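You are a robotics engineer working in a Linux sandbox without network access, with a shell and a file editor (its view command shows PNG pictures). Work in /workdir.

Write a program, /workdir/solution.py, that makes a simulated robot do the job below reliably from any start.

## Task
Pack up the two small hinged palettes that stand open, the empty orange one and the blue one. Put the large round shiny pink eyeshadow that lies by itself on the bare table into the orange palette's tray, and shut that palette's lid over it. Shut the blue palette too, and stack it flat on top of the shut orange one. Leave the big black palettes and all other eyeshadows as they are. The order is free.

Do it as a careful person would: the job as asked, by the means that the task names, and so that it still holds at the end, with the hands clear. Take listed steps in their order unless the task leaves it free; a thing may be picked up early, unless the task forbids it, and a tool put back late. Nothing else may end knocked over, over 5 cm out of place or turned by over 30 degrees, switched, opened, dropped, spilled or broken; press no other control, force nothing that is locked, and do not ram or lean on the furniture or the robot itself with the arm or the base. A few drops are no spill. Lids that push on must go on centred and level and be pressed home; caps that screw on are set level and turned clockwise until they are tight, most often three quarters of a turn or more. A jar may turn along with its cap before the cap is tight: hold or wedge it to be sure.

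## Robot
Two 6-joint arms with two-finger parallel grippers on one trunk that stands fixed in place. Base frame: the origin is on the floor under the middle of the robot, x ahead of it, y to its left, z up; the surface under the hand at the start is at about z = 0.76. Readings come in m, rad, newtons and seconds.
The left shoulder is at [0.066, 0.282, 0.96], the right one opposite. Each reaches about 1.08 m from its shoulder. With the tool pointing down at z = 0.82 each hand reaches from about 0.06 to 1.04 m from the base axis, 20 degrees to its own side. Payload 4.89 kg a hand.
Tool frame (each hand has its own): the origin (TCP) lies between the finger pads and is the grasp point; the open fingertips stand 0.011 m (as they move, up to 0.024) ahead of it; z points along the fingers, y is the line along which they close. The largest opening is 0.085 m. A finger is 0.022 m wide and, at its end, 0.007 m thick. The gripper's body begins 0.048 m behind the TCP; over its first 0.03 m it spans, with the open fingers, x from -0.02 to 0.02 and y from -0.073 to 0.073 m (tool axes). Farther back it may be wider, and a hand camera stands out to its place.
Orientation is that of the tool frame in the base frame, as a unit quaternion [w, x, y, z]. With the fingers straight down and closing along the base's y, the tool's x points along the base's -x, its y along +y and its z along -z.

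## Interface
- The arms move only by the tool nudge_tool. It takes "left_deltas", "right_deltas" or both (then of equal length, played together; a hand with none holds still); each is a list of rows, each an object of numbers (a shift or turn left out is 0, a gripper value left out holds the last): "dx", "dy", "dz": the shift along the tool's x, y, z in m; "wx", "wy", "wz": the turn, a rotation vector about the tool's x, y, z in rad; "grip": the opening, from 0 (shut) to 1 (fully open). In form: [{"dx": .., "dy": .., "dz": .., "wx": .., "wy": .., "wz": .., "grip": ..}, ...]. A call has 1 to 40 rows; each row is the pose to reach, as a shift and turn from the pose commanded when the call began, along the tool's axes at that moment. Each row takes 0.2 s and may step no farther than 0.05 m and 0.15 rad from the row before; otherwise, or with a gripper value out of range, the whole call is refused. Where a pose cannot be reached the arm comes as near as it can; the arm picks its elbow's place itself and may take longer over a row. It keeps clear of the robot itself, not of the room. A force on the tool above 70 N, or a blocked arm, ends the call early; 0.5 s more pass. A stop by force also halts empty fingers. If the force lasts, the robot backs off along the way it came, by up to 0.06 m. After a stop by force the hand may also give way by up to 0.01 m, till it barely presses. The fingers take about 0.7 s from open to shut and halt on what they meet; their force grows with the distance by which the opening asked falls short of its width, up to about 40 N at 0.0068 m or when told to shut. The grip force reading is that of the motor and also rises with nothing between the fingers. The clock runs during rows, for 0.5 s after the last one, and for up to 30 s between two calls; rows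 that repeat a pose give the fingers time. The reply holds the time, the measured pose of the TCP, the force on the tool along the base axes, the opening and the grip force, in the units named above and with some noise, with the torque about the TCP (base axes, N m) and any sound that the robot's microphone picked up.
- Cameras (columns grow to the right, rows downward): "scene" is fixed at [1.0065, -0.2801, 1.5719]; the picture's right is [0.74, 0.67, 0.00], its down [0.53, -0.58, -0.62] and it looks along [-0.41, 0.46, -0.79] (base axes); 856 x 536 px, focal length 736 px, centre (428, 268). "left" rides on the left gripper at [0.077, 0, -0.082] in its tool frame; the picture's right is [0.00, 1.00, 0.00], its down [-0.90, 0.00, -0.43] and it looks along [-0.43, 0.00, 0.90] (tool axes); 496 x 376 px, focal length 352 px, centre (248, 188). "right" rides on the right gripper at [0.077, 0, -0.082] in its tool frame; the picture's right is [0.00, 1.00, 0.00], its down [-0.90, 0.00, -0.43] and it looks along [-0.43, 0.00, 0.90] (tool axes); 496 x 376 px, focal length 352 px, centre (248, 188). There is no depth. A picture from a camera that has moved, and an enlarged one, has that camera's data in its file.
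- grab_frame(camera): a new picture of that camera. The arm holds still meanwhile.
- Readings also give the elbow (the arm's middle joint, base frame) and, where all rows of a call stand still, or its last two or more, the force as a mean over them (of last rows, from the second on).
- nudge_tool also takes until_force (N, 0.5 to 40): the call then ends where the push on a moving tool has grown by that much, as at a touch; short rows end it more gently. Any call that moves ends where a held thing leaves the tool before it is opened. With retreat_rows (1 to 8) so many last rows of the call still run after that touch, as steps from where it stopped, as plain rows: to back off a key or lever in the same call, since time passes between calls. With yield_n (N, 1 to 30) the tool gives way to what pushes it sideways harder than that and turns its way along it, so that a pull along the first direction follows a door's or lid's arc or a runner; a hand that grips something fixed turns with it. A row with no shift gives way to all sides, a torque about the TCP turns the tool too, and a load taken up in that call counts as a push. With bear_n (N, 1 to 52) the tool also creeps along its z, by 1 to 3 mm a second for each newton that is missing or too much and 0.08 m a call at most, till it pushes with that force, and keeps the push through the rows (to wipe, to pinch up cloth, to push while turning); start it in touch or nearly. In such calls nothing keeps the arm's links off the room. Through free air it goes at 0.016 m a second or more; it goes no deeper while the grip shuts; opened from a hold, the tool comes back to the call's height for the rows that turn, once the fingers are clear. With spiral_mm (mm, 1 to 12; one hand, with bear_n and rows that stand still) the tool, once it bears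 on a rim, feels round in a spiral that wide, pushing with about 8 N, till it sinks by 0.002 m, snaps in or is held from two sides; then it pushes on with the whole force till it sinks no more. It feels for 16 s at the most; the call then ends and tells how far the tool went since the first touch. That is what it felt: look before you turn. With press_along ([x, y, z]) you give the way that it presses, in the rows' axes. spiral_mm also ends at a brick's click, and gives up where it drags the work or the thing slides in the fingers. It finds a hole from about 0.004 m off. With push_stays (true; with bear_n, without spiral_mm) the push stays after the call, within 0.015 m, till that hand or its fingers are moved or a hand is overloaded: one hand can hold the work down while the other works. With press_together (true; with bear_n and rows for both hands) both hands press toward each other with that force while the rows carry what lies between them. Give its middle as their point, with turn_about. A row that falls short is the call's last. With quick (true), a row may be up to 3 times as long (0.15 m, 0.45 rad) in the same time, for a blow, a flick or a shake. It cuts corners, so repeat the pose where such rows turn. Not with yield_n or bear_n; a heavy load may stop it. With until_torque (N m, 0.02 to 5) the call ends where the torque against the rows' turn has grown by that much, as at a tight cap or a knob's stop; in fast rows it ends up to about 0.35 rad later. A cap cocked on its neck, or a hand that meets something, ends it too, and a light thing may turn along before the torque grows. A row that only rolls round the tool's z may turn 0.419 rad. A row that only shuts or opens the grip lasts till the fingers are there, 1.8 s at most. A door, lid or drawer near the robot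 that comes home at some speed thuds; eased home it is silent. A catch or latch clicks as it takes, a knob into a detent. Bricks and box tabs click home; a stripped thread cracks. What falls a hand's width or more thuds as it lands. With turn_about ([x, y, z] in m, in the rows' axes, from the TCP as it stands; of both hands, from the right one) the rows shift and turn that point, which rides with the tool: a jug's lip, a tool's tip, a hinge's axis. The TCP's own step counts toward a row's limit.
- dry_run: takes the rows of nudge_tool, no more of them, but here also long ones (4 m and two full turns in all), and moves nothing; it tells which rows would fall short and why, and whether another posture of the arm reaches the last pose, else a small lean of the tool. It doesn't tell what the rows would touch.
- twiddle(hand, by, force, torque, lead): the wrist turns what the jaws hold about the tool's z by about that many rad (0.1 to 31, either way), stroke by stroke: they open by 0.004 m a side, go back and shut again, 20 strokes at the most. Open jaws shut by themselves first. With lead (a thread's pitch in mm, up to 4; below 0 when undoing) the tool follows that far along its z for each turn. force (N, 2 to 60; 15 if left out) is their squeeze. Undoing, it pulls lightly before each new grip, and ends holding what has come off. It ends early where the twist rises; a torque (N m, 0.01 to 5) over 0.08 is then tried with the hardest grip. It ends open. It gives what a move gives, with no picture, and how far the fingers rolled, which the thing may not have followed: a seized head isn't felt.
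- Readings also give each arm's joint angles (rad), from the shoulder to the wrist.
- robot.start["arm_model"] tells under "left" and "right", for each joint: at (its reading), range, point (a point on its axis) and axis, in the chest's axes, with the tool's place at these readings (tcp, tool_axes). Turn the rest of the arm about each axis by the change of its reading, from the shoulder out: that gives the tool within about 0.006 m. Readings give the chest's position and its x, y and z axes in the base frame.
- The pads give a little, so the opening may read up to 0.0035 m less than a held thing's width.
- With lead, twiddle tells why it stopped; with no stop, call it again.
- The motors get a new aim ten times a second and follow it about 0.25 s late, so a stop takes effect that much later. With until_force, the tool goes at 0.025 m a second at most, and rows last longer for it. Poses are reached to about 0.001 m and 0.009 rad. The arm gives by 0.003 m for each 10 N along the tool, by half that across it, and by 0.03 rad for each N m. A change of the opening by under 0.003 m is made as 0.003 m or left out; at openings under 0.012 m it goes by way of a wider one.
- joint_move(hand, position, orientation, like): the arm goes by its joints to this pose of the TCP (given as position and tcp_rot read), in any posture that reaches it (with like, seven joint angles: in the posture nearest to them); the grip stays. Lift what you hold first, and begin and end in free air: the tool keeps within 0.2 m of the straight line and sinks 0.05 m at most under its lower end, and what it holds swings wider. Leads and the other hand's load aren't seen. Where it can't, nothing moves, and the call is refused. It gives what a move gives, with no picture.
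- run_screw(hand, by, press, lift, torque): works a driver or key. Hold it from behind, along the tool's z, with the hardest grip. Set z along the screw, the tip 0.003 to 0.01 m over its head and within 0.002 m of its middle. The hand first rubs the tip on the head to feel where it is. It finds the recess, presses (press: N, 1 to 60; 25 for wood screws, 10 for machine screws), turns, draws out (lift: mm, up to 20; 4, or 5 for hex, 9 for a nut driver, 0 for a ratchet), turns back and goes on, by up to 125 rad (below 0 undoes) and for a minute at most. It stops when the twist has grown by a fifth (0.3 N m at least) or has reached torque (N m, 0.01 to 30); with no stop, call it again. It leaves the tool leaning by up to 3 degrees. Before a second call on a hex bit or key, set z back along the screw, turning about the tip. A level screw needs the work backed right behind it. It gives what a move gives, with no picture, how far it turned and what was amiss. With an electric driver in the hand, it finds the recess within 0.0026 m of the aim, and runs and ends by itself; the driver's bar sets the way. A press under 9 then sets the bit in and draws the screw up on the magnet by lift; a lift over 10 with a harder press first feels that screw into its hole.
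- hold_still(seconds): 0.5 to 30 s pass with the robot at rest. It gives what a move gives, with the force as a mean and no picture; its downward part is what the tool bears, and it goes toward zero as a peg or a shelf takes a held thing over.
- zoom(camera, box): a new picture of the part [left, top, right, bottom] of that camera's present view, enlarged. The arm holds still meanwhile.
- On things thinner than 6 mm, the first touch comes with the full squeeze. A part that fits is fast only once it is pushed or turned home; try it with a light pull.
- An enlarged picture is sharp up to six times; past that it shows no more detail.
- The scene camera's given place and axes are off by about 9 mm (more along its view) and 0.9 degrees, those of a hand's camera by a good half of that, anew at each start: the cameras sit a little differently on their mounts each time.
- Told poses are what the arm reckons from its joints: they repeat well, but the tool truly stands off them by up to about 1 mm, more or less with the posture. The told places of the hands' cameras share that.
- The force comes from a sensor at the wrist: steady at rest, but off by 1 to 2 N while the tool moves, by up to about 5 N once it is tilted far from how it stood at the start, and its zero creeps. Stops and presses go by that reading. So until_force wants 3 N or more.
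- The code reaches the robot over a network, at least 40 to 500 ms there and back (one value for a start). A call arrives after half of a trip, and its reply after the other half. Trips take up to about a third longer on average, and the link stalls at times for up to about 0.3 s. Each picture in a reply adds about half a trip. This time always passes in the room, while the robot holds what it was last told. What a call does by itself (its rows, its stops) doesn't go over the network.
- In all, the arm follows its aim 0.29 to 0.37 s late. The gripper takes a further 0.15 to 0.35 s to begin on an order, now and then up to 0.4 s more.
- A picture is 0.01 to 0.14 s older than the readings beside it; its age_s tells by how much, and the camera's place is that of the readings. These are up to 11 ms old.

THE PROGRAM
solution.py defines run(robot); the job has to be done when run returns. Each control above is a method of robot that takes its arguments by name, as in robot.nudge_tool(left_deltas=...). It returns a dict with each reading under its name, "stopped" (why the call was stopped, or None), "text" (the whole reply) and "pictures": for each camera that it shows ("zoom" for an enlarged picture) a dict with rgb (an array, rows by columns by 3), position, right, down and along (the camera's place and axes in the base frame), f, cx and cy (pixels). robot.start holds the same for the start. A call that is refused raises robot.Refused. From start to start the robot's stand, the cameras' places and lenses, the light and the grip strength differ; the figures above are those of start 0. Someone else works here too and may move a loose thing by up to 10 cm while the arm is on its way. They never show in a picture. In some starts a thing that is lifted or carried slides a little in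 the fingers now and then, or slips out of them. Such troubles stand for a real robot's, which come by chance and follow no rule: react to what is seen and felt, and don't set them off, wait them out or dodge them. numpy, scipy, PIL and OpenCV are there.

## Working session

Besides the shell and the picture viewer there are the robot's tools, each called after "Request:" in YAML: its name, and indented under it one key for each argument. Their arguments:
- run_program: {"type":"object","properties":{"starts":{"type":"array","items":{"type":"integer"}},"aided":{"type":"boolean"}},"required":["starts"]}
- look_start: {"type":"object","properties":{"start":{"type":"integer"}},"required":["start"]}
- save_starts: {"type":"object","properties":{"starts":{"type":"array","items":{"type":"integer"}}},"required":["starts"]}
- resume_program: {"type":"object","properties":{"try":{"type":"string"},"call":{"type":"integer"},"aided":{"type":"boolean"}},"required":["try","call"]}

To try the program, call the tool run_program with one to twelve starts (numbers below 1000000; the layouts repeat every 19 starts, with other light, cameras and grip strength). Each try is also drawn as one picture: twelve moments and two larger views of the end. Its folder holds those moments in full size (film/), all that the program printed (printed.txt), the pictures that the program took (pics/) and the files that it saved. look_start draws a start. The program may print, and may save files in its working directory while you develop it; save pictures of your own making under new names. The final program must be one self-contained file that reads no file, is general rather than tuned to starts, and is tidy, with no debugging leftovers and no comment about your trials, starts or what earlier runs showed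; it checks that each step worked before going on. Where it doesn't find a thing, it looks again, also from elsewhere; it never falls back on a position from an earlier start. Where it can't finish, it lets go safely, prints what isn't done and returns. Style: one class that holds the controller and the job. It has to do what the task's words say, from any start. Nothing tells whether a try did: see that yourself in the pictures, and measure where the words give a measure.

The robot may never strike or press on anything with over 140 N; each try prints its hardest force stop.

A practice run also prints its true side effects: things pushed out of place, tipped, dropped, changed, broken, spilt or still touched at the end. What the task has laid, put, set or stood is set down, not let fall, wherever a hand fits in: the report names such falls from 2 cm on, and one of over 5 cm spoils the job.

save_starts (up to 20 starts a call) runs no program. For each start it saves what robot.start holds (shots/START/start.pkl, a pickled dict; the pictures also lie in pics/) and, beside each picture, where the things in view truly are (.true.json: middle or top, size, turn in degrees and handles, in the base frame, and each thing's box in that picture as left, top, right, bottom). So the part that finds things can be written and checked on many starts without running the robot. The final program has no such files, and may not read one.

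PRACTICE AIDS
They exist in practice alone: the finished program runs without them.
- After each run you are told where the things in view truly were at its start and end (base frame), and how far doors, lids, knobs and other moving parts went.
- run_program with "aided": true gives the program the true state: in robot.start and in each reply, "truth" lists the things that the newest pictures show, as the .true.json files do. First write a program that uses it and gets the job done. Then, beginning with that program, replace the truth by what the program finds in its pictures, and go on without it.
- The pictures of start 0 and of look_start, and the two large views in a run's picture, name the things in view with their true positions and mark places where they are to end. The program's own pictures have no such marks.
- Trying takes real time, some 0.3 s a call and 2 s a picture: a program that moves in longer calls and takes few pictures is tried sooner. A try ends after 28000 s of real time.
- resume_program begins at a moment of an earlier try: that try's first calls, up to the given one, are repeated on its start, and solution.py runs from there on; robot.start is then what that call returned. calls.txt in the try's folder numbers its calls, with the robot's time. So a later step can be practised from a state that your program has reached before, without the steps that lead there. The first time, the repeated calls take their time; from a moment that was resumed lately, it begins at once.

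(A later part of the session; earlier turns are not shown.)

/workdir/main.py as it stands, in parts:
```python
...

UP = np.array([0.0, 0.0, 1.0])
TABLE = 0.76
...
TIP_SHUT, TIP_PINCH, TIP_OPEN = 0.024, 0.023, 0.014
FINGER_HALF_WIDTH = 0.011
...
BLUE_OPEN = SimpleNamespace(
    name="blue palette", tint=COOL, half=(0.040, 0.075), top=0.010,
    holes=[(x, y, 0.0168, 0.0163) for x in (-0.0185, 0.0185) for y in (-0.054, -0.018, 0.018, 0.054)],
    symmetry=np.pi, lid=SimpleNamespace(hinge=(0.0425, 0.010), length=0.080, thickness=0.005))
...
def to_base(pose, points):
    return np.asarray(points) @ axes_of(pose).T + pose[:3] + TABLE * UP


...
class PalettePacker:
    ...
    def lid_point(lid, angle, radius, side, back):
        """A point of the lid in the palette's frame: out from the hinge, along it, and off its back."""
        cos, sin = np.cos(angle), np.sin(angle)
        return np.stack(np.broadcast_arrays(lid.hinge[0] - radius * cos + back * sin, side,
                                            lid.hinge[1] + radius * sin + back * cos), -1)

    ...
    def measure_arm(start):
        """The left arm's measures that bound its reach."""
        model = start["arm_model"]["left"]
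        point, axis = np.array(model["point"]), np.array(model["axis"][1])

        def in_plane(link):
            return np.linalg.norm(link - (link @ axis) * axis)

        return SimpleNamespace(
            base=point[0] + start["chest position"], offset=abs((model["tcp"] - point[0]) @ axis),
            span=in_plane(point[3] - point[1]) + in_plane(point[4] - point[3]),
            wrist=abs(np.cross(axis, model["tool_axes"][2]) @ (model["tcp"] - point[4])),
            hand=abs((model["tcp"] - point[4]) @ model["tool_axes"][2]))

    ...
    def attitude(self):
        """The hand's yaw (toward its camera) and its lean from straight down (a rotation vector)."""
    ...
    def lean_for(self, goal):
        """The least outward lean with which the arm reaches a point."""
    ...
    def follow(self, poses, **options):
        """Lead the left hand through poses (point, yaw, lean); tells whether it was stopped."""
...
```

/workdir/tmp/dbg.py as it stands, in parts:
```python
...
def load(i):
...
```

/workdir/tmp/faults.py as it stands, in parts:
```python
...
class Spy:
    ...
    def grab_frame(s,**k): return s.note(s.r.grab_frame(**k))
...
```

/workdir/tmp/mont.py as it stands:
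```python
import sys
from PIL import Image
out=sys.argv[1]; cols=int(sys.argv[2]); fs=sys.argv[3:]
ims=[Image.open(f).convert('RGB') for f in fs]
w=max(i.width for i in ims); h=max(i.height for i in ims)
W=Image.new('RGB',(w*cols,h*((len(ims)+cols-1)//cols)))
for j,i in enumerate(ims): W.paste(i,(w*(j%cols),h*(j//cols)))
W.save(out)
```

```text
truly, at the end (base frame, m): nine-pan palette top [0.665, 0.0, 0.764], turned -45.0 degrees; nine-pan palette lid middle [0.665, 0.0, 0.773], turned to -0.0 degrees (shut 0.0, open 180.0); ocean palette lid middle [0.666, 0.001, 0.787], turned to -0.0 degrees (shut 0.0, open 150.0); ocean palette middle [0.666, 0.001, 0.779], turned -135.0 degrees; nine-pan palette middle [0.665, 0.0, 0.765], turned -135.0 degrees; nine-pan palette spine middle [0.704, 0.039, 0.768], turned to 90.0 degrees (shut 0.0, open 90.0); round olive shimmer eyeshadow middle [0.814, -0.111, 0.766], turned -135.0 degrees; round olive satin eyeshadow middle [0.835, -0.094, 0.766], turned -135.0 degrees; square fern green matte eyeshadow middle [0.851, -0.073, 0.766], turned -135.0 degrees; round khaki glitter eyeshadow middle [0.832, -0.13, 0.766], turned -135.0 degrees; round jade satin eyeshadow middle [0.877, -0.061, 0.766], turned -135.0 degrees; square moss matte eyeshadow middle [0.856, -0.115, 0.766], turned -126.0 degrees; round mustard satin eyeshadow middle [0.887, -0.036, 0.766], turned -135.0 degrees; round leaf green satin eyeshadow middle [0.87, -0.092, 0.766], turned -135.0 degrees; release button of the pan lifter middle [0.647, -0.293, 0.88], slid to -0.0 (shut 0.0, open 0.01); round olive metallic eyeshadow middle [0.851, -0.149, 0.766], turned -135.0 degrees
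truly, parts that move: nine-pan palette lid turns from 0 (shut) to 180 (open) degrees: 88 at the start, -0 to 88.3 on the way, -0 at the end; ocean palette lid turns from 0 (shut) to 150 (open) degrees: 100.1 at the start, -0 to 100.1 on the way, -0 at the end; release button of the pan lifter slides from 0 (shut) to 10 (open) mm: -0 at the start, -0 to -0 on the way, -0 at the end; nine-pan palette spine turns from 0 (shut) to 90 (open) degrees: 46 at the start, 45.8 to 90 on the way, 90 at the end; button of the alcohol mister slides from 0 (shut) to 6 (open) mm: -0 at the start, -0 to -0 on the way, -0 at the end
Done: both palettes are shut and stacked, with the eyeshadow inside.

start 116: the program ran to its end; ended at 176 s after 94 calls; force stops 0; side effects: none; picture: runs/016_start116/film.png
truly, at the start (base frame, m): round salmon metallic eyeshadow middle [0.608, -0.17, 0.762], turned -135.0 degrees; nine-pan palette top [0.7, -0.035, 0.764], turned -45.0 degrees; nine-pan palette lid middle [0.745, 0.01, 0.827], turned to 88.0 degrees (shut 0.0, open 180.0); ocean palette lid middle [0.897, 0.162, 0.809], turned to 100.1 degrees (shut 0.0, open 150.0); ocean palette middle [0.863, 0.127, 0.765], turned -135.0 degrees; nine-pan palette middle [0.7, -0.035, 0.765], turned -135.0 degrees; release button of the pan lifter middle [0.682, -0.329, 0.88], slid to -0.0 (shut 0.0, open 0.01); magnetic pan lifter middle [0.682, -0.329, 0.822], turned -135.0 degrees; lifter stand middle [0.682, -0.329, 0.782], turned -135.0 degrees; swatch tile middle [0.64, -0.399, 0.763], turned -135.0 degrees; round olive shimmer eyeshadow middle [0.85, -0.146, 0.766], turned -135.0 degrees; round khaki glitter eyeshadow middle [0.868, -0.165, 0.766],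 turned -135.0 degrees; nine-pan palette spine middle [0.742, 0.006, 0.766], turned to 46.0 degrees (shut 0.0, open 90.0); round olive satin eyeshadow middle [0.87, -0.13, 0.766], turned -135.0 degrees; shader brush middle [0.582, -0.443, 0.784], turned -45.0 degrees; round olive metallic eyeshadow middle [0.887, -0.184, 0.766], turned -135.0 degrees
truly, at the end (base frame, m): nine-pan palette top [0.7, -0.035, 0.764], turned -45.0 degrees; nine-pan palette lid middle [0.7, -0.035, 0.773], turned to -0.0 degrees (shut 0.0, open 180.0); ocean palette lid middle [0.703, -0.035, 0.787], turned to -0.0 degrees (shut 0.0, open 150.0); ocean palette middle [0.703, -0.035, 0.779], turned -135.0 degrees; nine-pan palette middle [0.7, -0.035, 0.765], turned -135.0 degrees; nine-pan palette spine middle [0.739, 0.004, 0.768], turned to 90.0 degrees (shut 0.0, open 90.0); round olive shimmer eyeshadow middle [0.85, -0.146, 0.766], turned -135.0 degrees; round olive satin eyeshadow middle [0.87, -0.13, 0.766], turned -135.0 degrees; square fern green matte eyeshadow middle [0.886, -0.108, 0.766], turned -135.0 degrees; round khaki glitter eyeshadow middle [0.868, -0.165, 0.766], turned -135.0 degrees; round jade satin eyeshadow middle [0.912, -0.096, 0.766], turned -135.0 degrees; square moss matte eyeshadow middle [0.892, -0.151, 0.766], turned -126.0 degrees; round mustard satin eyeshadow middle [0.923, -0.072, 0.766], turned -135.0 degrees; round leaf green satin eyeshadow middle [0.906, -0.127, 0.766], turned -135.0 degrees; release button of the pan lifter middle [0.682, -0.329, 0.88], slid to -0.0 (shut 0.0, open 0.01); round olive metallic eyeshadow middle [0.887, -0.184, 0.766], turned -135.0 degrees
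truly, parts that move: nine-pan palette lid turns from 0 (shut) to 180 (open) degrees: 88 at the start, -0 to 88.3 on the way, -0 at the end; ocean palette lid turns from 0 (shut) to 150 (open) degrees: 100.1 at the start, -0 to 100.1 on the way, -0 at the end; release button of the pan lifter slides from 0 (shut) to 10 (open) mm: -0 at the start, -0 to -0 on the way, -0 at the end; nine-pan palette spine turns from 0 (shut) to 90 (open) degrees: 46 at the start, 45.8 to 90 on the way, 90 at the end
The pink eyeshadow is not where it was; looking again.
Done: both palettes are shut and stacked, with the eyeshadow inside.

start 117: the program ran to its end; ended at 185 s after 96 calls; force stops 0; side effects: none; picture: runs/016_start117/film.png
truly, at the start (base frame, m): round salmon metallic eyeshadow middle [0.643, -0.134, 0.762], turned -135.0 degrees; nine-pan palette top [0.735, 0.0, 0.764], turned -45.0 degrees; nine-pan palette lid middle [0.78, 0.045, 0.827], turned to 88.0 degrees (shut 0.0, open 180.0); ocean palette lid middle [0.933, 0.197, 0.809], turned to 100.1 degrees (shut 0.0, open 150.0); ocean palette middle [0.898, 0.163, 0.765], turned -135.0 degrees; nine-pan palette middle [0.735, 0.0, 0.765], turned -135.0 degrees; release button of the pan lifter middle [0.718, -0.293, 0.88], slid to -0.0 (shut 0.0, open 0.01); magnetic pan lifter middle [0.718, -0.293, 0.822], turned -135.0 degrees; lifter stand middle [0.718, -0.293, 0.782], turned -135.0 degrees; face cloth middle [0.46, -0.286, 0.763], its own corners [[0.463, -0.137, 0.763], [0.315, -0.277, 0.763], [0.455, -0.427, 0.763], [0.603, -0.287, 0.764]], 100% lying open; shader brush middle [0.618, -0.408, 0.784], turned -45.0 degrees; swatch tile middle [0.675, -0.364, 0.763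], turned -135.0 degrees; blending brush middle [0.6, -0.426, 0.784], turned -45.0 degrees; brush rest middle [0.608, -0.417, 0.773], turned -135.0 degrees; round olive shimmer eyeshadow middle [0.885, -0.111, 0.766], turned -135.0 degrees; alcohol mister middle [0.841, -0.467, 0.817], turned -135.0 degrees
truly, at the end (base frame, m): nine-pan palette top [0.735, 0.0, 0.764], turned -45.0 degrees; nine-pan palette lid middle [0.735, 0.0, 0.773], turned to -0.0 degrees (shut 0.0, open 180.0); ocean palette lid middle [0.737, 0.001, 0.787], turned to -0.0 degrees (shut 0.0, open 150.0); ocean palette middle [0.737, 0.001, 0.779], turned -135.0 degrees; nine-pan palette middle [0.735, 0.0, 0.765], turned -135.0 degrees; nine-pan palette spine middle [0.774, 0.039, 0.768], turned to 90.0 degrees (shut 0.0, open 90.0); round olive shimmer eyeshadow middle [0.885, -0.111, 0.766], turned -135.0 degrees; round olive satin eyeshadow middle [0.906, -0.094, 0.766], turned -135.0 degrees; square fern green matte eyeshadow middle [0.922, -0.073, 0.766], turned -135.0 degrees; round khaki glitter eyeshadow middle [0.903, -0.13, 0.766], turned -135.0 degrees; round jade satin eyeshadow middle [0.947, -0.061, 0.766], turned -135.0 degrees; round mustard satin eyeshadow middle [0.958, -0.036, 0.766], turned -135.0 degrees; square moss matte eyeshadow middle [0.927, -0.115, 0.766], turned -126.0 degrees; round leaf green satin eyeshadow middle [0.941, -0.092, 0.766], turned -135.0 degrees; release button of the pan lifter middle [0.718, -0.293, 0.88], slid to -0.0 (shut 0.0, open 0.01); round olive metallic eyeshadow middle [0.922, -0.149, 0.766], turned -135.0 degrees
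truly, parts that move: nine-pan palette lid turns from 0 (shut) to 180 (open) degrees: 88 at the start, -0 to 88.5 on the way, -0 at the end; ocean palette lid turns from 0 (shut) to 150 (open) degrees: 100.1 at the start, -0 to 100.1 on the way, -0 at the end; release button of the pan lifter slides from 0 (shut) to 10 (open) mm: -0 at the start, -0 to -0 on the way, -0 at the end; nine-pan palette spine turns from 0 (shut) to 90 (open) degrees: 46 at the start, 45.8 to 90 on the way, 90 at the end; crocodile grain palette lid turns from 0 (shut) to 180 (open) degrees: 180 at the start, 180 to 180 on the way, 180 at the end
Done: both palettes are shut and stacked, with the eyeshadow inside.

start 118: the program ran to its end; ended at 151 s after 81 calls; force stops 0; side effects: none; picture: runs/016_start118/film.png
truly, at the start (base frame, m): round salmon metallic eyeshadow middle [0.573, -0.134, 0.762], turned -135.0 degrees; nine-pan palette top [0.665, 0.0, 0.764], turned -45.0 degrees; nine-pan palette lid middle [0.709, 0.045, 0.827], turned to 88.0 degrees (shut 0.0, open 180.0); ocean palette lid middle [0.862, 0.197, 0.809], turned to 100.1 degrees (shut 0.0, open 150.0); ocean palette middle [0.827, 0.163, 0.765], turned -135.0 degrees; nine-pan palette middle [0.665, 0.0, 0.765], turned -135.0 degrees; release button of the pan lifter middle [0.647, -0.293, 0.88], slid to -0.0 (shut 0.0, open 0.01); magnetic pan lifter middle [0.647, -0.293, 0.822], turned -135.0 degrees; lifter stand middle [0.647, -0.293, 0.782], turned -135.0 degrees; swatch tile middle [0.605, -0.364, 0.763], turned -135.0 degrees; shader brush middle [0.547, -0.408, 0.784], turned -45.0 degrees; face cloth middle [0.389, -0.286, 0.763], its own corners [[0.392, -0.137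, 0.763], [0.244, -0.277, 0.763], [0.384, -0.427, 0.763], [0.532, -0.287, 0.764]], 100% lying open; blending brush middle [0.529, -0.426, 0.784], turned -45.0 degrees; brush rest middle [0.537, -0.417, 0.773], turned -135.0 degrees; nine-pan palette spine middle [0.706, 0.042, 0.766], turned to 46.0 degrees (shut 0.0, open 90.0); round olive shimmer eyeshadow middle [0.814, -0.111, 0.766], turned -135.0 degrees
truly, at the end (base frame, m): nine-pan palette top [0.665, 0.0, 0.764], turned -45.0 degrees; nine-pan palette lid middle [0.665, 0.0, 0.773], turned to -0.0 degrees (shut 0.0, open 180.0); ocean palette lid middle [0.666, 0.0, 0.787], turned to -0.0 degrees (shut 0.0, open 150.0); ocean palette middle [0.666, 0.0, 0.779], turned -135.0 degrees; nine-pan palette middle [0.665, 0.0, 0.765], turned -135.0 degrees; nine-pan palette spine middle [0.704, 0.039, 0.768], turned to 90.0 degrees (shut 0.0, open 90.0); round olive shimmer eyeshadow middle [0.814, -0.111, 0.766], turned -135.0 degrees; round olive satin eyeshadow middle [0.835, -0.094, 0.766], turned -135.0 degrees; square fern green matte eyeshadow middle [0.851, -0.073, 0.766], turned -135.0 degrees; round khaki glitter eyeshadow middle [0.832, -0.13, 0.766], turned -135.0 degrees; round jade satin eyeshadow middle [0.877, -0.061, 0.766], turned -135.0 degrees; square moss matte eyeshadow middle [0.856, -0.115, 0.766], turned -126.0 degrees; round mustard satin eyeshadow middle [0.887, -0.036, 0.766], turned -135.0 degrees; round leaf green satin eyeshadow middle [0.87, -0.092, 0.766], turned -135.0 degrees; release button of the pan lifter middle [0.647, -0.293, 0.88], slid to -0.0 (shut 0.0, open 0.01); round olive metallic eyeshadow middle [0.851, -0.149, 0.766], turned -135.0 degrees
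truly, parts that move: nine-pan palette lid turns from 0 (shut) to 180 (open) degrees: 88 at the start, -0 to 88.7 on the way, -0 at the end; ocean palette lid turns from 0 (shut) to 150 (open) degrees: 100.1 at the start, -0 to 100.1 on the way, -0 at the end; release button of the pan lifter slides from 0 (shut) to 10 (open) mm: -0 at the start, -0 to -0 on the way, -0 at the end; nine-pan palette spine turns from 0 (shut) to 90 (open) degrees: 46 at the start, 45.7 to 90 on the way, 90 at the end
Done: both palettes are shut and stacked, with the eyeshadow inside.

start 119: the program ran to its end; ended at 152 s after 81 calls; force stops 0; side effects: none; picture: runs/016_start119/film.png
truly, at the start (base frame, m): round salmon metallic eyeshadow middle [0.608, -0.17, 0.762], turned -135.0 degrees; nine-pan palette top [0.7, -0.035, 0.764], turned -45.0 degrees; nine-pan palette lid middle [0.745, 0.01, 0.827], turned to 88.0 degrees (shut 0.0, open 180.0); ocean palette lid middle [0.897, 0.162, 0.809], turned to 100.1 degrees (shut 0.0, open 150.0); ocean palette middle [0.863, 0.127, 0.765], turned -135.0 degrees; nine-pan palette middle [0.7, -0.035, 0.765], turned -135.0 degrees; release button of the pan lifter middle [0.682, -0.329, 0.88], slid to -0.0 (shut 0.0, open 0.01); magnetic pan lifter middle [0.682, -0.329, 0.822], turned -135.0 degrees; lifter stand middle [0.682, -0.329, 0.782], turned -135.0 degrees; shader brush middle [0.582, -0.443, 0.784], turned -45.0 degrees; swatch tile middle [0.64, -0.399, 0.763], turned -135.0 degrees; blending brush middle [0.564, -0.462, 0.784], turned -45.0 degrees; brush rest middle [0.573, -0.452, 0.773], turned -135.0 degrees; face cloth middle [0.425, -0.321, 0.763], its own corners [[0.428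, -0.173, 0.763], [0.279, -0.313, 0.763], [0.42, -0.462, 0.763], [0.568, -0.322, 0.764]], 100% lying open; alcohol mister middle [0.806, -0.502, 0.817], turned -135.0 degrees; nine-pan palette spine middle [0.742, 0.006, 0.766], turned to 46.0 degrees (shut 0.0, open 90.0)
truly, at the end (base frame, m): nine-pan palette top [0.7, -0.035, 0.764], turned -45.0 degrees; nine-pan palette lid middle [0.7, -0.035, 0.773], turned to -0.0 degrees (shut 0.0, open 180.0); ocean palette lid middle [0.701, -0.035, 0.787], turned to -0.0 degrees (shut 0.0, open 150.0); ocean palette middle [0.701, -0.035, 0.779], turned -135.0 degrees; nine-pan palette middle [0.7, -0.035, 0.765], turned -135.0 degrees; nine-pan palette spine middle [0.739, 0.004, 0.768], turned to 90.0 degrees (shut 0.0, open 90.0); round olive shimmer eyeshadow middle [0.85, -0.146, 0.766], turned -135.0 degrees; round olive satin eyeshadow middle [0.87, -0.13, 0.766], turned -135.0 degrees; square fern green matte eyeshadow middle [0.886, -0.108, 0.766], turned -135.0 degrees; round khaki glitter eyeshadow middle [0.868, -0.165, 0.766], turned -135.0 degrees; round jade satin eyeshadow middle [0.912, -0.096, 0.766], turned -135.0 degrees; square moss matte eyeshadow middle [0.892, -0.151, 0.766], turned -126.0 degrees; round mustard satin eyeshadow middle [0.923, -0.072, 0.766], turned -135.0 degrees; round leaf green satin eyeshadow middle [0.906, -0.127, 0.766], turned -135.0 degrees; release button of the pan lifter middle [0.682, -0.329, 0.88], slid to -0.0 (shut 0.0, open 0.01); round olive metallic eyeshadow middle [0.887, -0.184, 0.766], turned -135.0 degrees
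truly, parts that move: nine-pan palette lid turns from 0 (shut) to 180 (open) degrees: 88 at the start, -0 to 88.5 on the way, -0 at the end; ocean palette lid turns from 0 (shut) to 150 (open) degrees: 100.1 at the start, -0 to 100.1 on the way, -0 at the end; release button of the pan lifter slides from 0 (shut) to 10 (open) mm: -0 at the start, -0 to -0 on the way, -0 at the end; nine-pan palette spine turns from 0 (shut) to 90 (open) degrees: 46 at the start, 45.7 to 90 on the way, 90 at the end; crocodile grain palette lid turns from 0 (shut) to 180 (open) degrees: 180 at the start, 180 to 180 on the way, 180 at the end
Done: both palettes are shut and stacked, with the eyeshadow inside.

start 120: the program ran to its end; ended at 192 s after 87 calls; force stops 0; side effects: none; picture: runs/016_start120/film.png
truly, at the start (base frame, m): round salmon metallic eyeshadow middle [0.643, -0.134, 0.762], turned -135.0 degrees; nine-pan palette top [0.735, 0.0, 0.764], turned -45.0 degrees; nine-pan palette lid middle [0.78, 0.045, 0.827], turned to 88.0 degrees (shut 0.0, open 180.0); ocean palette lid middle [0.933, 0.197, 0.809], turned to 100.1 degrees (shut 0.0, open 150.0); ocean palette middle [0.898, 0.163, 0.765], turned -135.0 degrees; nine-pan palette middle [0.735, 0.0, 0.765], turned -135.0 degrees; release button of the pan lifter middle [0.718, -0.293, 0.88], slid to -0.0 (shut 0.0, open 0.01); magnetic pan lifter middle [0.718, -0.293, 0.822], turned -135.0 degrees; lifter stand middle [0.718, -0.293, 0.782], turned -135.0 degrees; swatch tile middle [0.675, -0.364, 0.763], turned -135.0 degrees; shader brush middle [0.618, -0.408, 0.784], turned -45.0 degrees; blending brush middle [0.6, -0.426, 0.784], turned -45.0 degrees; brush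 rest middle [0.608, -0.417, 0.773], turned -135.0 degrees; alcohol mister middle [0.841, -0.467, 0.817], turned -135.0 degrees; face cloth middle [0.46, -0.286, 0.763], its own corners [[0.463, -0.137, 0.763], [0.315, -0.277, 0.763], [0.455, -0.427, 0.763], [0.603, -0.287, 0.764]], 100% lying open; round khaki glitter eyeshadow middle [0.903, -0.13, 0.766], turned -135.0 degrees
truly, at the end (base frame, m): nine-pan palette top [0.735, 0.0, 0.764], turned -45.0 degrees; nine-pan palette lid middle [0.735, 0.0, 0.773], turned to -0.0 degrees (shut 0.0, open 180.0); ocean palette lid middle [0.737, 0.001, 0.787], turned to -0.0 degrees (shut 0.0, open 150.0); ocean palette middle [0.737, 0.001, 0.779], turned -135.0 degrees; nine-pan palette middle [0.735, 0.0, 0.765], turned -135.0 degrees; nine-pan palette spine middle [0.775, 0.039, 0.768], turned to 90.0 degrees (shut 0.0, open 90.0); round olive shimmer eyeshadow middle [0.885, -0.111, 0.766], turned -135.0 degrees; round olive satin eyeshadow middle [0.906, -0.094, 0.766], turned -135.0 degrees; square fern green matte eyeshadow middle [0.922, -0.073, 0.766], turned -135.0 degrees; round khaki glitter eyeshadow middle [0.903, -0.13, 0.766], turned -135.0 degrees; round jade satin eyeshadow middle [0.947, -0.061, 0.766], turned -135.0 degrees; square moss matte eyeshadow middle [0.927, -0.115, 0.766], turned -126.0 degrees; round mustard satin eyeshadow middle [0.958, -0.036, 0.766], turned -135.0 degrees; round leaf green satin eyeshadow middle [0.941, -0.092, 0.766], turned -135.0 degrees; release button of the pan lifter middle [0.718, -0.293, 0.88], slid to -0.0 (shut 0.0, open 0.01); round olive metallic eyeshadow middle [0.922, -0.149, 0.766], turned -135.0 degrees
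truly, parts that move: nine-pan palette lid turns from 0 (shut) to 180 (open) degrees: 88 at the start, -0 to 88.5 on the way, -0 at the end; ocean palette lid turns from 0 (shut) to 150 (open) degrees: 100.1 at the start, -0 to 100.1 on the way, -0 at the end; release button of the pan lifter slides from 0 (shut) to 10 (open) mm: -0 at the start, -0 to -0 on the way, -0 at the end; nine-pan palette spine turns from 0 (shut) to 90 (open) degrees: 46 at the start, 45.8 to 90 on the way, 90 at the end
Done: both palettes are shut and stacked, with the eyeshadow inside.
```

```bash
cd /workdir; cmp main.py solution.py && echo same; python3 tmp/lastopen.py tmp/lo.png runs/016_start1*; for s in 109 112 117 120; do echo $s; ls runs/016_start$s/pics | grep png | sed 's/.png//; s/_left//' | tr '\n' ' '; echo; done
```

```text
same
109
000 000_right 000_scene 002_scene 004 007 010 012 015 018 019_scene 021 028 030 045 046 061 062_scene 064 079 082 084 089 102 103 
112
000 000_right 000_scene 002_scene 004 007 009 012 014 017 020 021_scene 023 030 032 047 048 063 064_scene 066 081 084 094 096 099 104 116 118 
117
000 000_right 000_scene 002_scene 004 007 009 012 014 017 018_scene 020 026 029 034 036 039 045 047 062 063 078 079_scene 081 095 098 100 105 117 118 
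120
000 000_right 000_scene 002_scene 005 008 010 013 016 019 020_scene 022 028 031 046 047 062 063_scene 066 068 071 073 087 090 092 097 109 110 
```

View /workdir/tmp/lo.png

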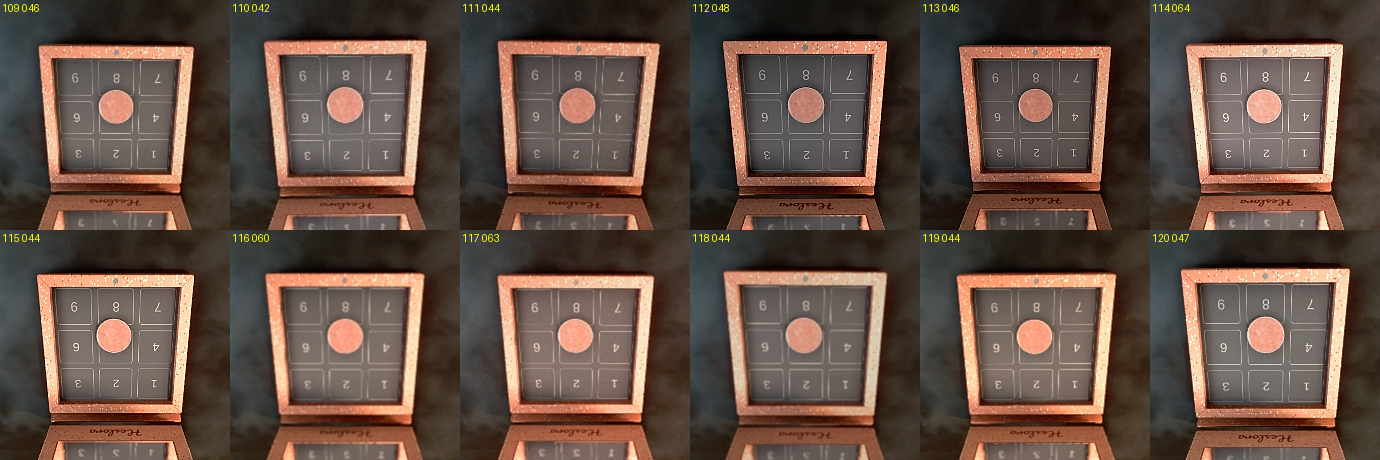

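```bash
cd /workdir; A=runs/016_start112/pics; B=runs/016_start117/pics; C=runs/016_start120/pics; python3 tmp/mont.py tmp/m.png 4 $A/081_left.png $A/084_left.png $A/094_left.png $A/096_left.png $B/026_left.png $B/029_left.png $B/034_left.png $B/036_left.png $C/066_left.png $C/068_left.png $C/071_left.png $C/073_left.png; python3 -c "
from PIL import Image
i=Image.open('tmp/m.png'); i.resize((i.width*3//4,i.height*3//4)).save('tmp/m.png')"; sed -n 58,76p runs/016_start112/calls.txt; echo; sed -n 16,36p runs/016_start117/calls.txt
```

```text
58 117.4 s nudge_tool
59 122.2 s nudge_tool
60 124.6 s nudge_tool
61 126.8 s nudge_tool
62 128.2 s nudge_tool
63 128.5 s grab_frame
64 132.3 s nudge_tool
65 132.7 s grab_frame
66 136.5 s nudge_tool
67 137.8 s nudge_tool
68 140.1 s nudge_tool
69 143.7 s nudge_tool
70 146.1 s nudge_tool
71 148.2 s nudge_tool
72 149.6 s nudge_tool
73 150.0 s grab_frame
74 155.9 s nudge_tool
75 156.3 s grab_frame
76 161.5 s nudge_tool

16 30.8 s nudge_tool
17 31.0 s grab_frame
18 33.0 s nudge_tool
19 34.3 s nudge_tool
20 36.6 s nudge_tool
21 37.9 s nudge_tool
22 38.1 s grab_frame
23 39.9 s nudge_tool
24 40.1 s grab_frame
25 42.5 s nudge_tool
26 44.4 s nudge_tool
27 46.5 s nudge_tool
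28 46.7 s grab_frame
29 49.3 s nudge_tool
30 49.5 s grab_frame
31 51.6 s nudge_tool
32 51.8 s grab_frame
33 54.2 s nudge_tool
34 55.4 s nudge_tool
35 57.7 s nudge_tool
36 59.0 s nudge_tool
```

View /workdir/tmp/m.png

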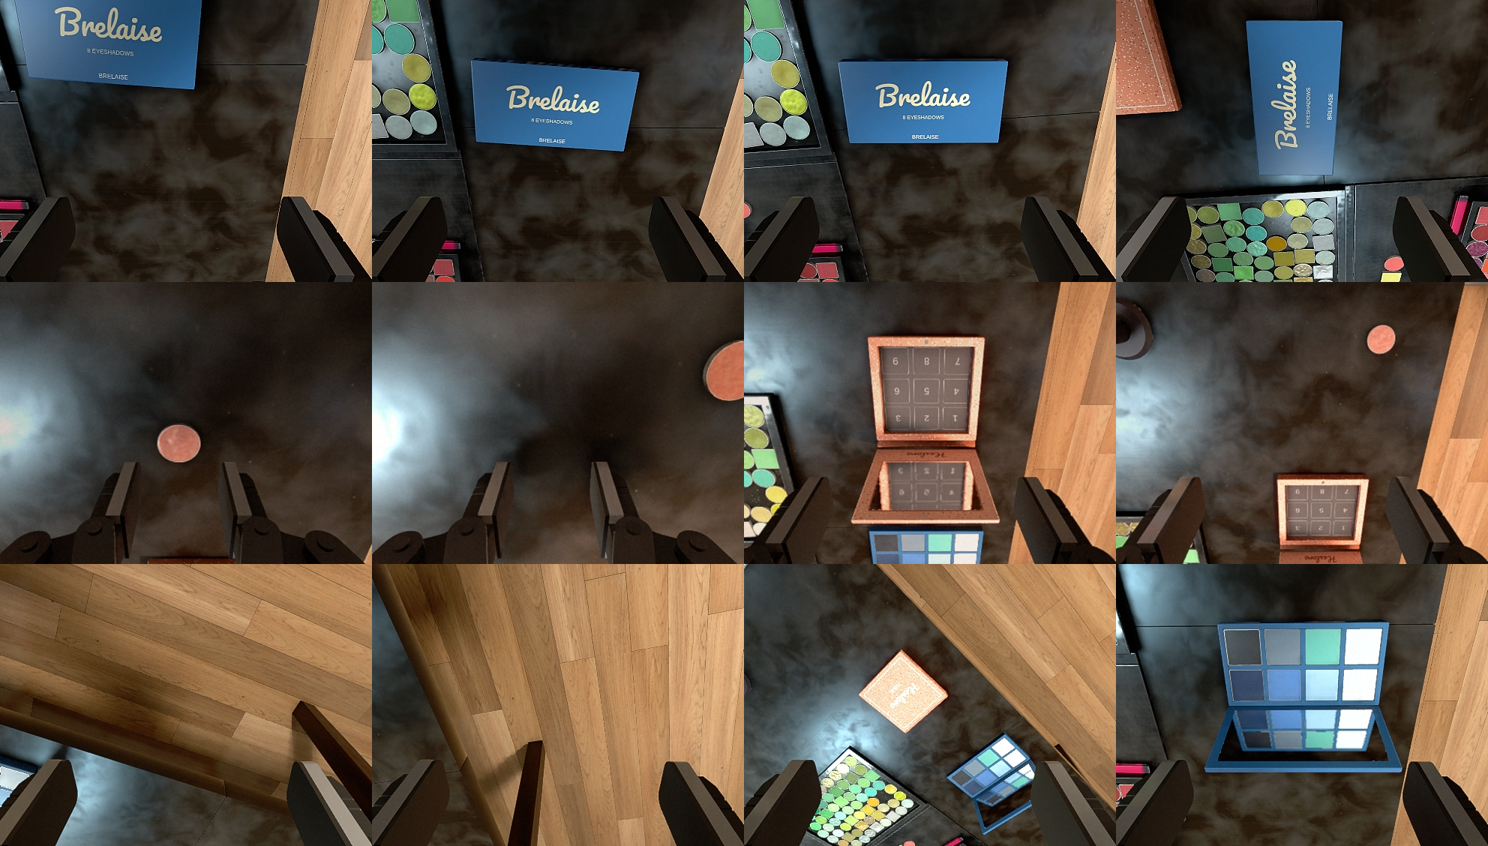

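```bash
cd /workdir; ls runs/016_start112/film; sed -n 48,64p runs/016_start112/calls.txt; cat runs/016_start120/pics/066_left.json | tr -d ' \n'; echo; python3 tmp/mont.py tmp/m.png 2 runs/016_start120/pics/063_scene.png runs/016_start112/pics/064_scene.png runs/016_start112/film/06_*.png runs/016_start112/film/07_*.png runs/016_start112/film/08_*.png runs/016_start112/pics/066_left.png; python3 -c "
from PIL import Image
i=Image.open('tmp/m.png'); i.resize((i.width*3//4,i.height*3//4)).save('tmp/m.png')"
```

```text
00_0s.png
01_21s.png
02_33s.png
03_45s.png
04_63s.png
05_80s.png
06_94s.png
07_110s.png
08_132s.png
09_156s.png
10_176s.png
11_198s.png
48 94.5 s nudge_tool
49 94.8 s grab_frame
50 96.0 s grab_frame
51 100.4 s nudge_tool
52 100.7 s grab_frame
53 103.8 s nudge_tool
54 105.7 s nudge_tool
55 107.5 s nudge_tool
56 110.1 s nudge_tool
57 111.8 s nudge_tool
58 117.4 s nudge_tool
59 122.2 s nudge_tool
60 124.6 s nudge_tool
61 126.8 s nudge_tool
62 128.2 s nudge_tool
63 128.5 s grab_frame
64 132.3 s nudge_tool
{"position":[0.7488,0.4918,1.0195],"right":[0.3926,0.9197,-0.0059],"down":[0.8308,-0.3519,0.4312],"along":[0.3945,-0.1742,-0.9022],"f":352.5,"cx":248.0,"cy":188.0,"age_s":0.037}
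```

View /workdir/tmp/m.png

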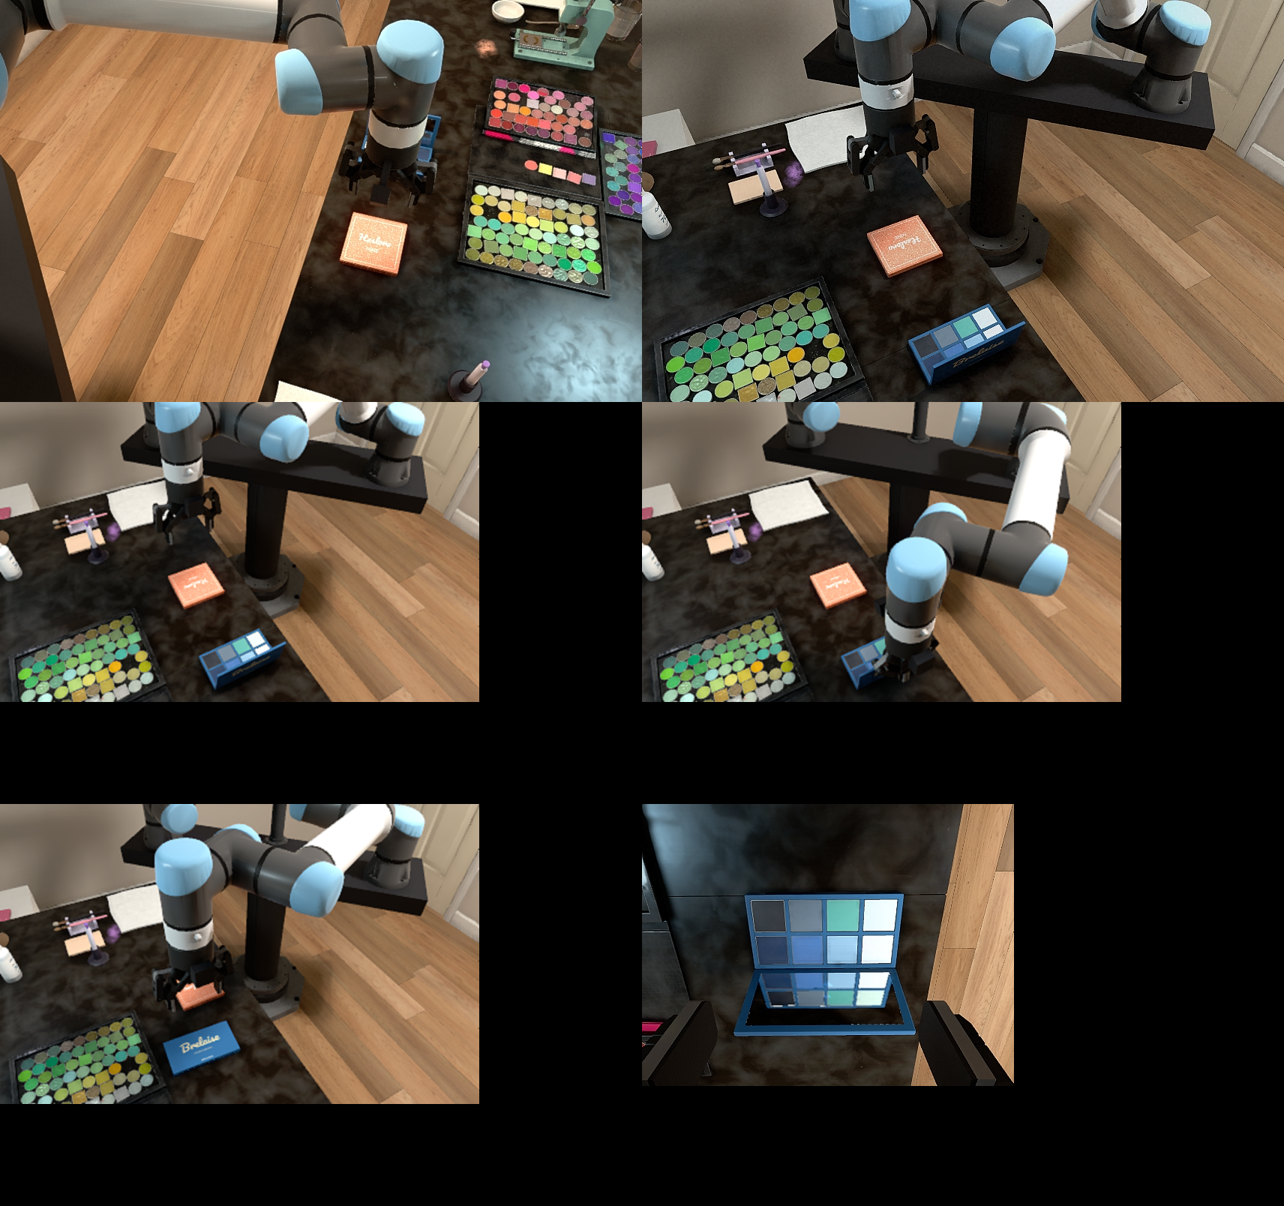

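```bash
cd /workdir; cat > solution.py <<'E'
def run(robot):
    print(robot.start["left_position"], robot.start["left_contact_force"], robot.start["stopped"])
E
```

```text
(no output)
```

Request:
resume_program:
  try: "016_start112"
  call: 58

```text
start 112: the program ran to its end; ended at 118 s after 0 calls; force stops 0; side effects: none; picture: runs/017_start112/film.png
truly, at the start (base frame, m): round salmon metallic eyeshadow middle [0.608, -0.17, 0.762], turned -135.0 degrees; nine-pan palette top [0.7, -0.035, 0.764], turned -45.0 degrees; nine-pan palette lid middle [0.745, 0.009, 0.827], turned to 88.0 degrees (shut 0.0, open 180.0); ocean palette lid middle [0.897, 0.162, 0.809], turned to 100.1 degrees (shut 0.0, open 150.0); ocean palette middle [0.863, 0.127, 0.765], turned -135.0 degrees; nine-pan palette middle [0.7, -0.035, 0.765], turned -135.0 degrees; release button of the pan lifter middle [0.682, -0.329, 0.88], slid to -0.0 (shut 0.0, open 0.01); magnetic pan lifter middle [0.682, -0.329, 0.822], turned -135.0 degrees; lifter stand middle [0.682, -0.329, 0.782], turned -135.0 degrees; shader brush middle [0.582, -0.444, 0.784], turned -45.0 degrees; swatch tile middle [0.64, -0.4, 0.763], turned -135.0 degrees; blending brush middle [0.564, -0.462, 0.784], turned -45.0 degrees; brush rest middle [0.573, -0.453, 0.773], turned -135.0 degrees; alcohol mister middle [0.806, -0.502, 0.817], turned -135.0 degrees; face cloth middle [0.424, -0.321, 0.763], its own corners [[0.427, -0.173, 0.763], [0.279, -0.313, 0.763], [0.42, -0.462, 0.763], [0.568, -0.323, 0.764]], 100% lying open; round olive shimmer eyeshadow middle [0.85, -0.147, 0.766], turned -135.0 degrees
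truly, at the end (base frame, m): nine-pan palette top [0.7, -0.035, 0.764], turned -45.0 degrees; nine-pan palette lid middle [0.7, -0.035, 0.773], turned to -0.0 degrees (shut 0.0, open 180.0); ocean palette lid middle [0.86, 0.042, 0.773], turned to -0.0 degrees (shut 0.0, open 150.0); ocean palette middle [0.86, 0.042, 0.765], turned -139.0 degrees; nine-pan palette middle [0.7, -0.035, 0.765], turned -135.0 degrees; nine-pan palette spine middle [0.739, 0.004, 0.768], turned to 90.0 degrees (shut 0.0, open 90.0); round dusty ice mint satin eyeshadow middle [0.964, -0.038, 0.766], turned -135.0 degrees; round chartreuse shimmer eyeshadow middle [0.942, -0.053, 0.766], turned -135.0 degrees; round mustard satin eyeshadow middle [0.923, -0.072, 0.766], turned -135.0 degrees; round light sage satin eyeshadow middle [0.986, -0.053, 0.766], turned -135.0 degrees; round dusty butter satin eyeshadow middle [0.964, -0.068, 0.766], turned -135.0 degrees; round jade satin eyeshadow middle [0.912, -0.096, 0.766], turned -135.0 degrees; square fern green matte eyeshadow middle [0.886, -0.108, 0.766], turned -135.0 degrees; square deep ivory satin eyeshadow middle [1.005, -0.072, 0.766], turned -130.0 degrees; round sand satin eyeshadow middle [0.978, -0.092, 0.766], turned -135.0 degrees; round jade satin eyeshadow middle [0.931, -0.115, 0.766], turned -135.0 degrees
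truly, parts that move: nine-pan palette lid turns from 0 (shut) to 180 (open) degrees: 88 at the start, -0 to 88.1 on the way, -0 at the end; ocean palette lid turns from 0 (shut) to 150 (open) degrees: 100.1 at the start, -0 to 100.1 on the way, -0 at the end; release button of the pan lifter slides from 0 (shut) to 10 (open) mm: -0 at the start, -0 to -0 on the way, -0 at the end; nine-pan palette spine turns from 0 (shut) to 90 (open) degrees: 46 at the start, 45.9 to 90 on the way, 90 at the end
[0.8593, 0.125, 0.8148] [-0.1, -0.1, 0.5] None
```

Request:
resume_program:
  try: "016_start112"
  call: 59

```text
start 112: the program ran to its end; ended at 122 s after 0 calls; force stops 0; side effects: none; picture: runs/018_start112/film.png
truly, at the start (base frame, m): round salmon metallic eyeshadow middle [0.608, -0.17, 0.762], turned -135.0 degrees; nine-pan palette top [0.7, -0.035, 0.764], turned -45.0 degrees; nine-pan palette lid middle [0.745, 0.009, 0.827], turned to 88.0 degrees (shut 0.0, open 180.0); ocean palette lid middle [0.897, 0.162, 0.809], turned to 100.1 degrees (shut 0.0, open 150.0); ocean palette middle [0.863, 0.127, 0.765], turned -135.0 degrees; nine-pan palette middle [0.7, -0.035, 0.765], turned -135.0 degrees; release button of the pan lifter middle [0.682, -0.329, 0.88], slid to -0.0 (shut 0.0, open 0.01); magnetic pan lifter middle [0.682, -0.329, 0.822], turned -135.0 degrees; lifter stand middle [0.682, -0.329, 0.782], turned -135.0 degrees; shader brush middle [0.582, -0.444, 0.784], turned -45.0 degrees; swatch tile middle [0.64, -0.4, 0.763], turned -135.0 degrees; blending brush middle [0.564, -0.462, 0.784], turned -45.0 degrees; brush rest middle [0.573, -0.453, 0.773], turned -135.0 degrees; alcohol mister middle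 [0.806, -0.502, 0.817], turned -135.0 degrees; face cloth middle [0.424, -0.321, 0.763], its own corners [[0.427, -0.173, 0.763], [0.279, -0.313, 0.763], [0.42, -0.462, 0.763], [0.568, -0.323, 0.764]], 100% lying open; round olive shimmer eyeshadow middle [0.85, -0.147, 0.766], turned -135.0 degrees
truly, at the end (base frame, m): nine-pan palette top [0.7, -0.035, 0.764], turned -45.0 degrees; nine-pan palette lid middle [0.7, -0.035, 0.773], turned to -0.0 degrees (shut 0.0, open 180.0); ocean palette lid middle [0.86, 0.042, 0.773], turned to -0.0 degrees (shut 0.0, open 150.0); ocean palette middle [0.86, 0.042, 0.765], turned -139.0 degrees; nine-pan palette middle [0.7, -0.035, 0.765], turned -135.0 degrees; nine-pan palette spine middle [0.739, 0.004, 0.768], turned to 90.0 degrees (shut 0.0, open 90.0); round dusty ice mint satin eyeshadow middle [0.964, -0.038, 0.766], turned -135.0 degrees; round chartreuse shimmer eyeshadow middle [0.942, -0.053, 0.766], turned -135.0 degrees; round mustard satin eyeshadow middle [0.923, -0.072, 0.766], turned -135.0 degrees; round light sage satin eyeshadow middle [0.986, -0.053, 0.766], turned -135.0 degrees; round dusty butter satin eyeshadow middle [0.964, -0.068, 0.766], turned -135.0 degrees; round jade satin eyeshadow middle [0.912, -0.096, 0.766], turned -135.0 degrees; square fern green matte eyeshadow middle [0.886, -0.108, 0.766], turned -135.0 degrees; square deep ivory satin eyeshadow middle [1.005, -0.072, 0.766], turned -130.0 degrees; round sand satin eyeshadow middle [0.978, -0.092, 0.766], turned -135.0 degrees; round jade satin eyeshadow middle [0.931, -0.115, 0.766], turned -135.0 degrees
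truly, parts that move: nine-pan palette lid turns from 0 (shut) to 180 (open) degrees: 88 at the start, -0 to 88 on the way, -0 at the end; ocean palette lid turns from 0 (shut) to 150 (open) degrees: 100.1 at the start, -0 to 100.1 on the way, -0 at the end; release button of the pan lifter slides from 0 (shut) to 10 (open) mm: -0 at the start, -0 to -0 on the way, -0 at the end; nine-pan palette spine turns from 0 (shut) to 90 (open) degrees: 90 at the start, 90 to 90 on the way, 90 at the end
[0.859, 0.125, 0.7839] [0.0, -0.1, 1.4] stopped in row 20 (left hand): the force on the tool changed by as much as was asked; the commanded pose now lies on the row's line, as far along as the tool got
```

```bash
cd /workdir; cat > solution.py <<'E'
import sys
import numpy as np
from scipy.spatial.transform import Rotation
def run(robot):
    def show(r):
        t = robot.grab_frame(camera="scene")
        b = [x for x in t.get("truth", []) if "ocean" in str(x.get("name"))]
        print(r["t"], r["left_position"], r["left_contact_force"], r["stopped"], [(x.get("name"), x.get("middle")) for x in b])
    show(robot.start)
E
```

```text
(no output)
```

Request:
resume_program:
  try: "016_start112"
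  call: 57
  aided: true

```text
start 112: the program ran to its end; ended at 112 s after 1 calls; force stops 0; side effects: none; picture: runs/019_start112/film.png
truly, at the start (base frame, m): round salmon metallic eyeshadow middle [0.608, -0.17, 0.762], turned -135.0 degrees; nine-pan palette top [0.7, -0.035, 0.764], turned -45.0 degrees; nine-pan palette lid middle [0.745, 0.009, 0.827], turned to 88.0 degrees (shut 0.0, open 180.0); ocean palette lid middle [0.897, 0.162, 0.809], turned to 100.1 degrees (shut 0.0, open 150.0); ocean palette middle [0.863, 0.127, 0.765], turned -135.0 degrees; nine-pan palette middle [0.7, -0.035, 0.765], turned -135.0 degrees; release button of the pan lifter middle [0.682, -0.329, 0.88], slid to -0.0 (shut 0.0, open 0.01); magnetic pan lifter middle [0.682, -0.329, 0.822], turned -135.0 degrees; lifter stand middle [0.682, -0.329, 0.782], turned -135.0 degrees; shader brush middle [0.582, -0.444, 0.784], turned -45.0 degrees; swatch tile middle [0.64, -0.4, 0.763], turned -135.0 degrees; blending brush middle [0.564, -0.462, 0.784], turned -45.0 degrees; brush rest middle [0.573, -0.453, 0.773], turned -135.0 degrees; alcohol mister middle [0.806, -0.502, 0.817], turned -135.0 degrees; face cloth middle [0.424, -0.321, 0.763], its own corners [[0.427, -0.173, 0.763], [0.279, -0.313, 0.763], [0.42, -0.462, 0.763], [0.568, -0.323, 0.764]], 100% lying open; round olive shimmer eyeshadow middle [0.85, -0.147, 0.766], turned -135.0 degrees
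truly, at the end (base frame, m): nine-pan palette top [0.7, -0.035, 0.764], turned -45.0 degrees; nine-pan palette lid middle [0.7, -0.035, 0.773], turned to -0.0 degrees (shut 0.0, open 180.0); ocean palette lid middle [0.897, 0.162, 0.809], turned to 100.1 degrees (shut 0.0, open 150.0); ocean palette middle [0.863, 0.127, 0.765], turned -135.0 degrees; nine-pan palette middle [0.7, -0.035, 0.765], turned -135.0 degrees; square brick satin eyeshadow middle [1.11, 0.091, 0.776], turned -136.0 degrees; round dusty ice mint satin eyeshadow middle [0.964, -0.038, 0.766], turned -135.0 degrees; round chartreuse shimmer eyeshadow middle [0.942, -0.053, 0.766], turned -135.0 degrees; round light sage satin eyeshadow middle [0.986, -0.053, 0.766], turned -135.0 degrees; nine-pan palette spine middle [0.739, 0.004, 0.768], turned to 90.0 degrees (shut 0.0, open 90.0); round mustard satin eyeshadow middle [0.923, -0.072, 0.766], turned -135.0 degrees; round dusty butter satin eyeshadow middle [0.964, -0.068, 0.766], turned -135.0 degrees; square deep ivory satin eyeshadow middle [1.005, -0.072, 0.766], turned -130.0 degrees; round jade satin eyeshadow middle [0.912, -0.096, 0.766], turned -135.0 degrees; round sand satin eyeshadow middle [0.978, -0.092, 0.766], turned -135.0 degrees; square fern green matte eyeshadow middle [0.886, -0.108, 0.766], turned -135.0 degrees
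truly, parts that move: nine-pan palette lid turns from 0 (shut) to 180 (open) degrees: 88 at the start, -0 to 88.1 on the way, -0 at the end; ocean palette lid turns from 0 (shut) to 150 (open) degrees: 100.1 at the start, 100.1 to 100.1 on the way, 100.1 at the end; release button of the pan lifter slides from 0 (shut) to 10 (open) mm: -0 at the start, -0 to -0 on the way, -0 at the end; nine-pan palette spine turns from 0 (shut) to 90 (open) degrees: 46 at the start, 45.9 to 90 on the way, 90 at the end
111.8 [0.9122, 0.177, 0.8547] [0.0, 0.0, 0.6] None [('ocean palette lid', None), ('ocean palette', None)]
```

```bash
cd /workdir; python3 - <<'E'
src=open('main.py').read()
src=src[:src.index('def run(robot):\n    PalettePacker')]
src+='''
def run(robot):
    import pickle
    P = PalettePacker.__new__(PalettePacker)
    P.robot, P.reading, P.table = robot, robot.start, TABLE
    P.arm = PalettePacker.measure_arm(START)
    pose = np.array([0.863, 0.127, 0, np.radians(45), 0, 0]); lid = BLUE_OPEN.lid
    def behind(angle, radius):
        point = P.lid_point(lid, angle, radius, 0.0, lid.thickness / 2)
        return to_base(pose, point + [FINGER_HALF_WIDTH, 0.0, TIP_SHUT])
    yaw = P.attitude()[0]
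    angles = np.arange(np.radians(100), np.radians(15), -np.radians(4))
    for k in range(0, len(angles), 2):
        P.follow([(behind(a, 0.78*lid.length), yaw, P.lean_for(behind(a, 0.78*lid.length))) for a in angles[k:k+2]])
        t = robot.grab_frame(camera="scene")
        b = [x for x in t.get("truth", []) if "ocean" in str(x.get("name"))]
        print(round(np.degrees(angles[k])), P.reading["left_position"], P.reading["left_contact_force"], [{k: v for k, v in x.items() if k not in ("box","size","name")} for x in b])
'''
import pickle, json, numpy as np
import glob
s=pickle.load(open(sorted(glob.glob('shots/*/start.pkl'))[0],'rb'))
src=src.replace('UP = np.array','START = '+json.dumps({'arm_model':s['arm_model'],'chest position':list(map(float,s['chest position']))},default=lambda o:np.asarray(o).tolist())+'\nSTART["arm_model"]["left"]["tcp"]=np.array(START["arm_model"]["left"]["tcp"])\nUP = np.array',1)
open('solution.py','w').write(src)
E
```

```text
(no output)
```

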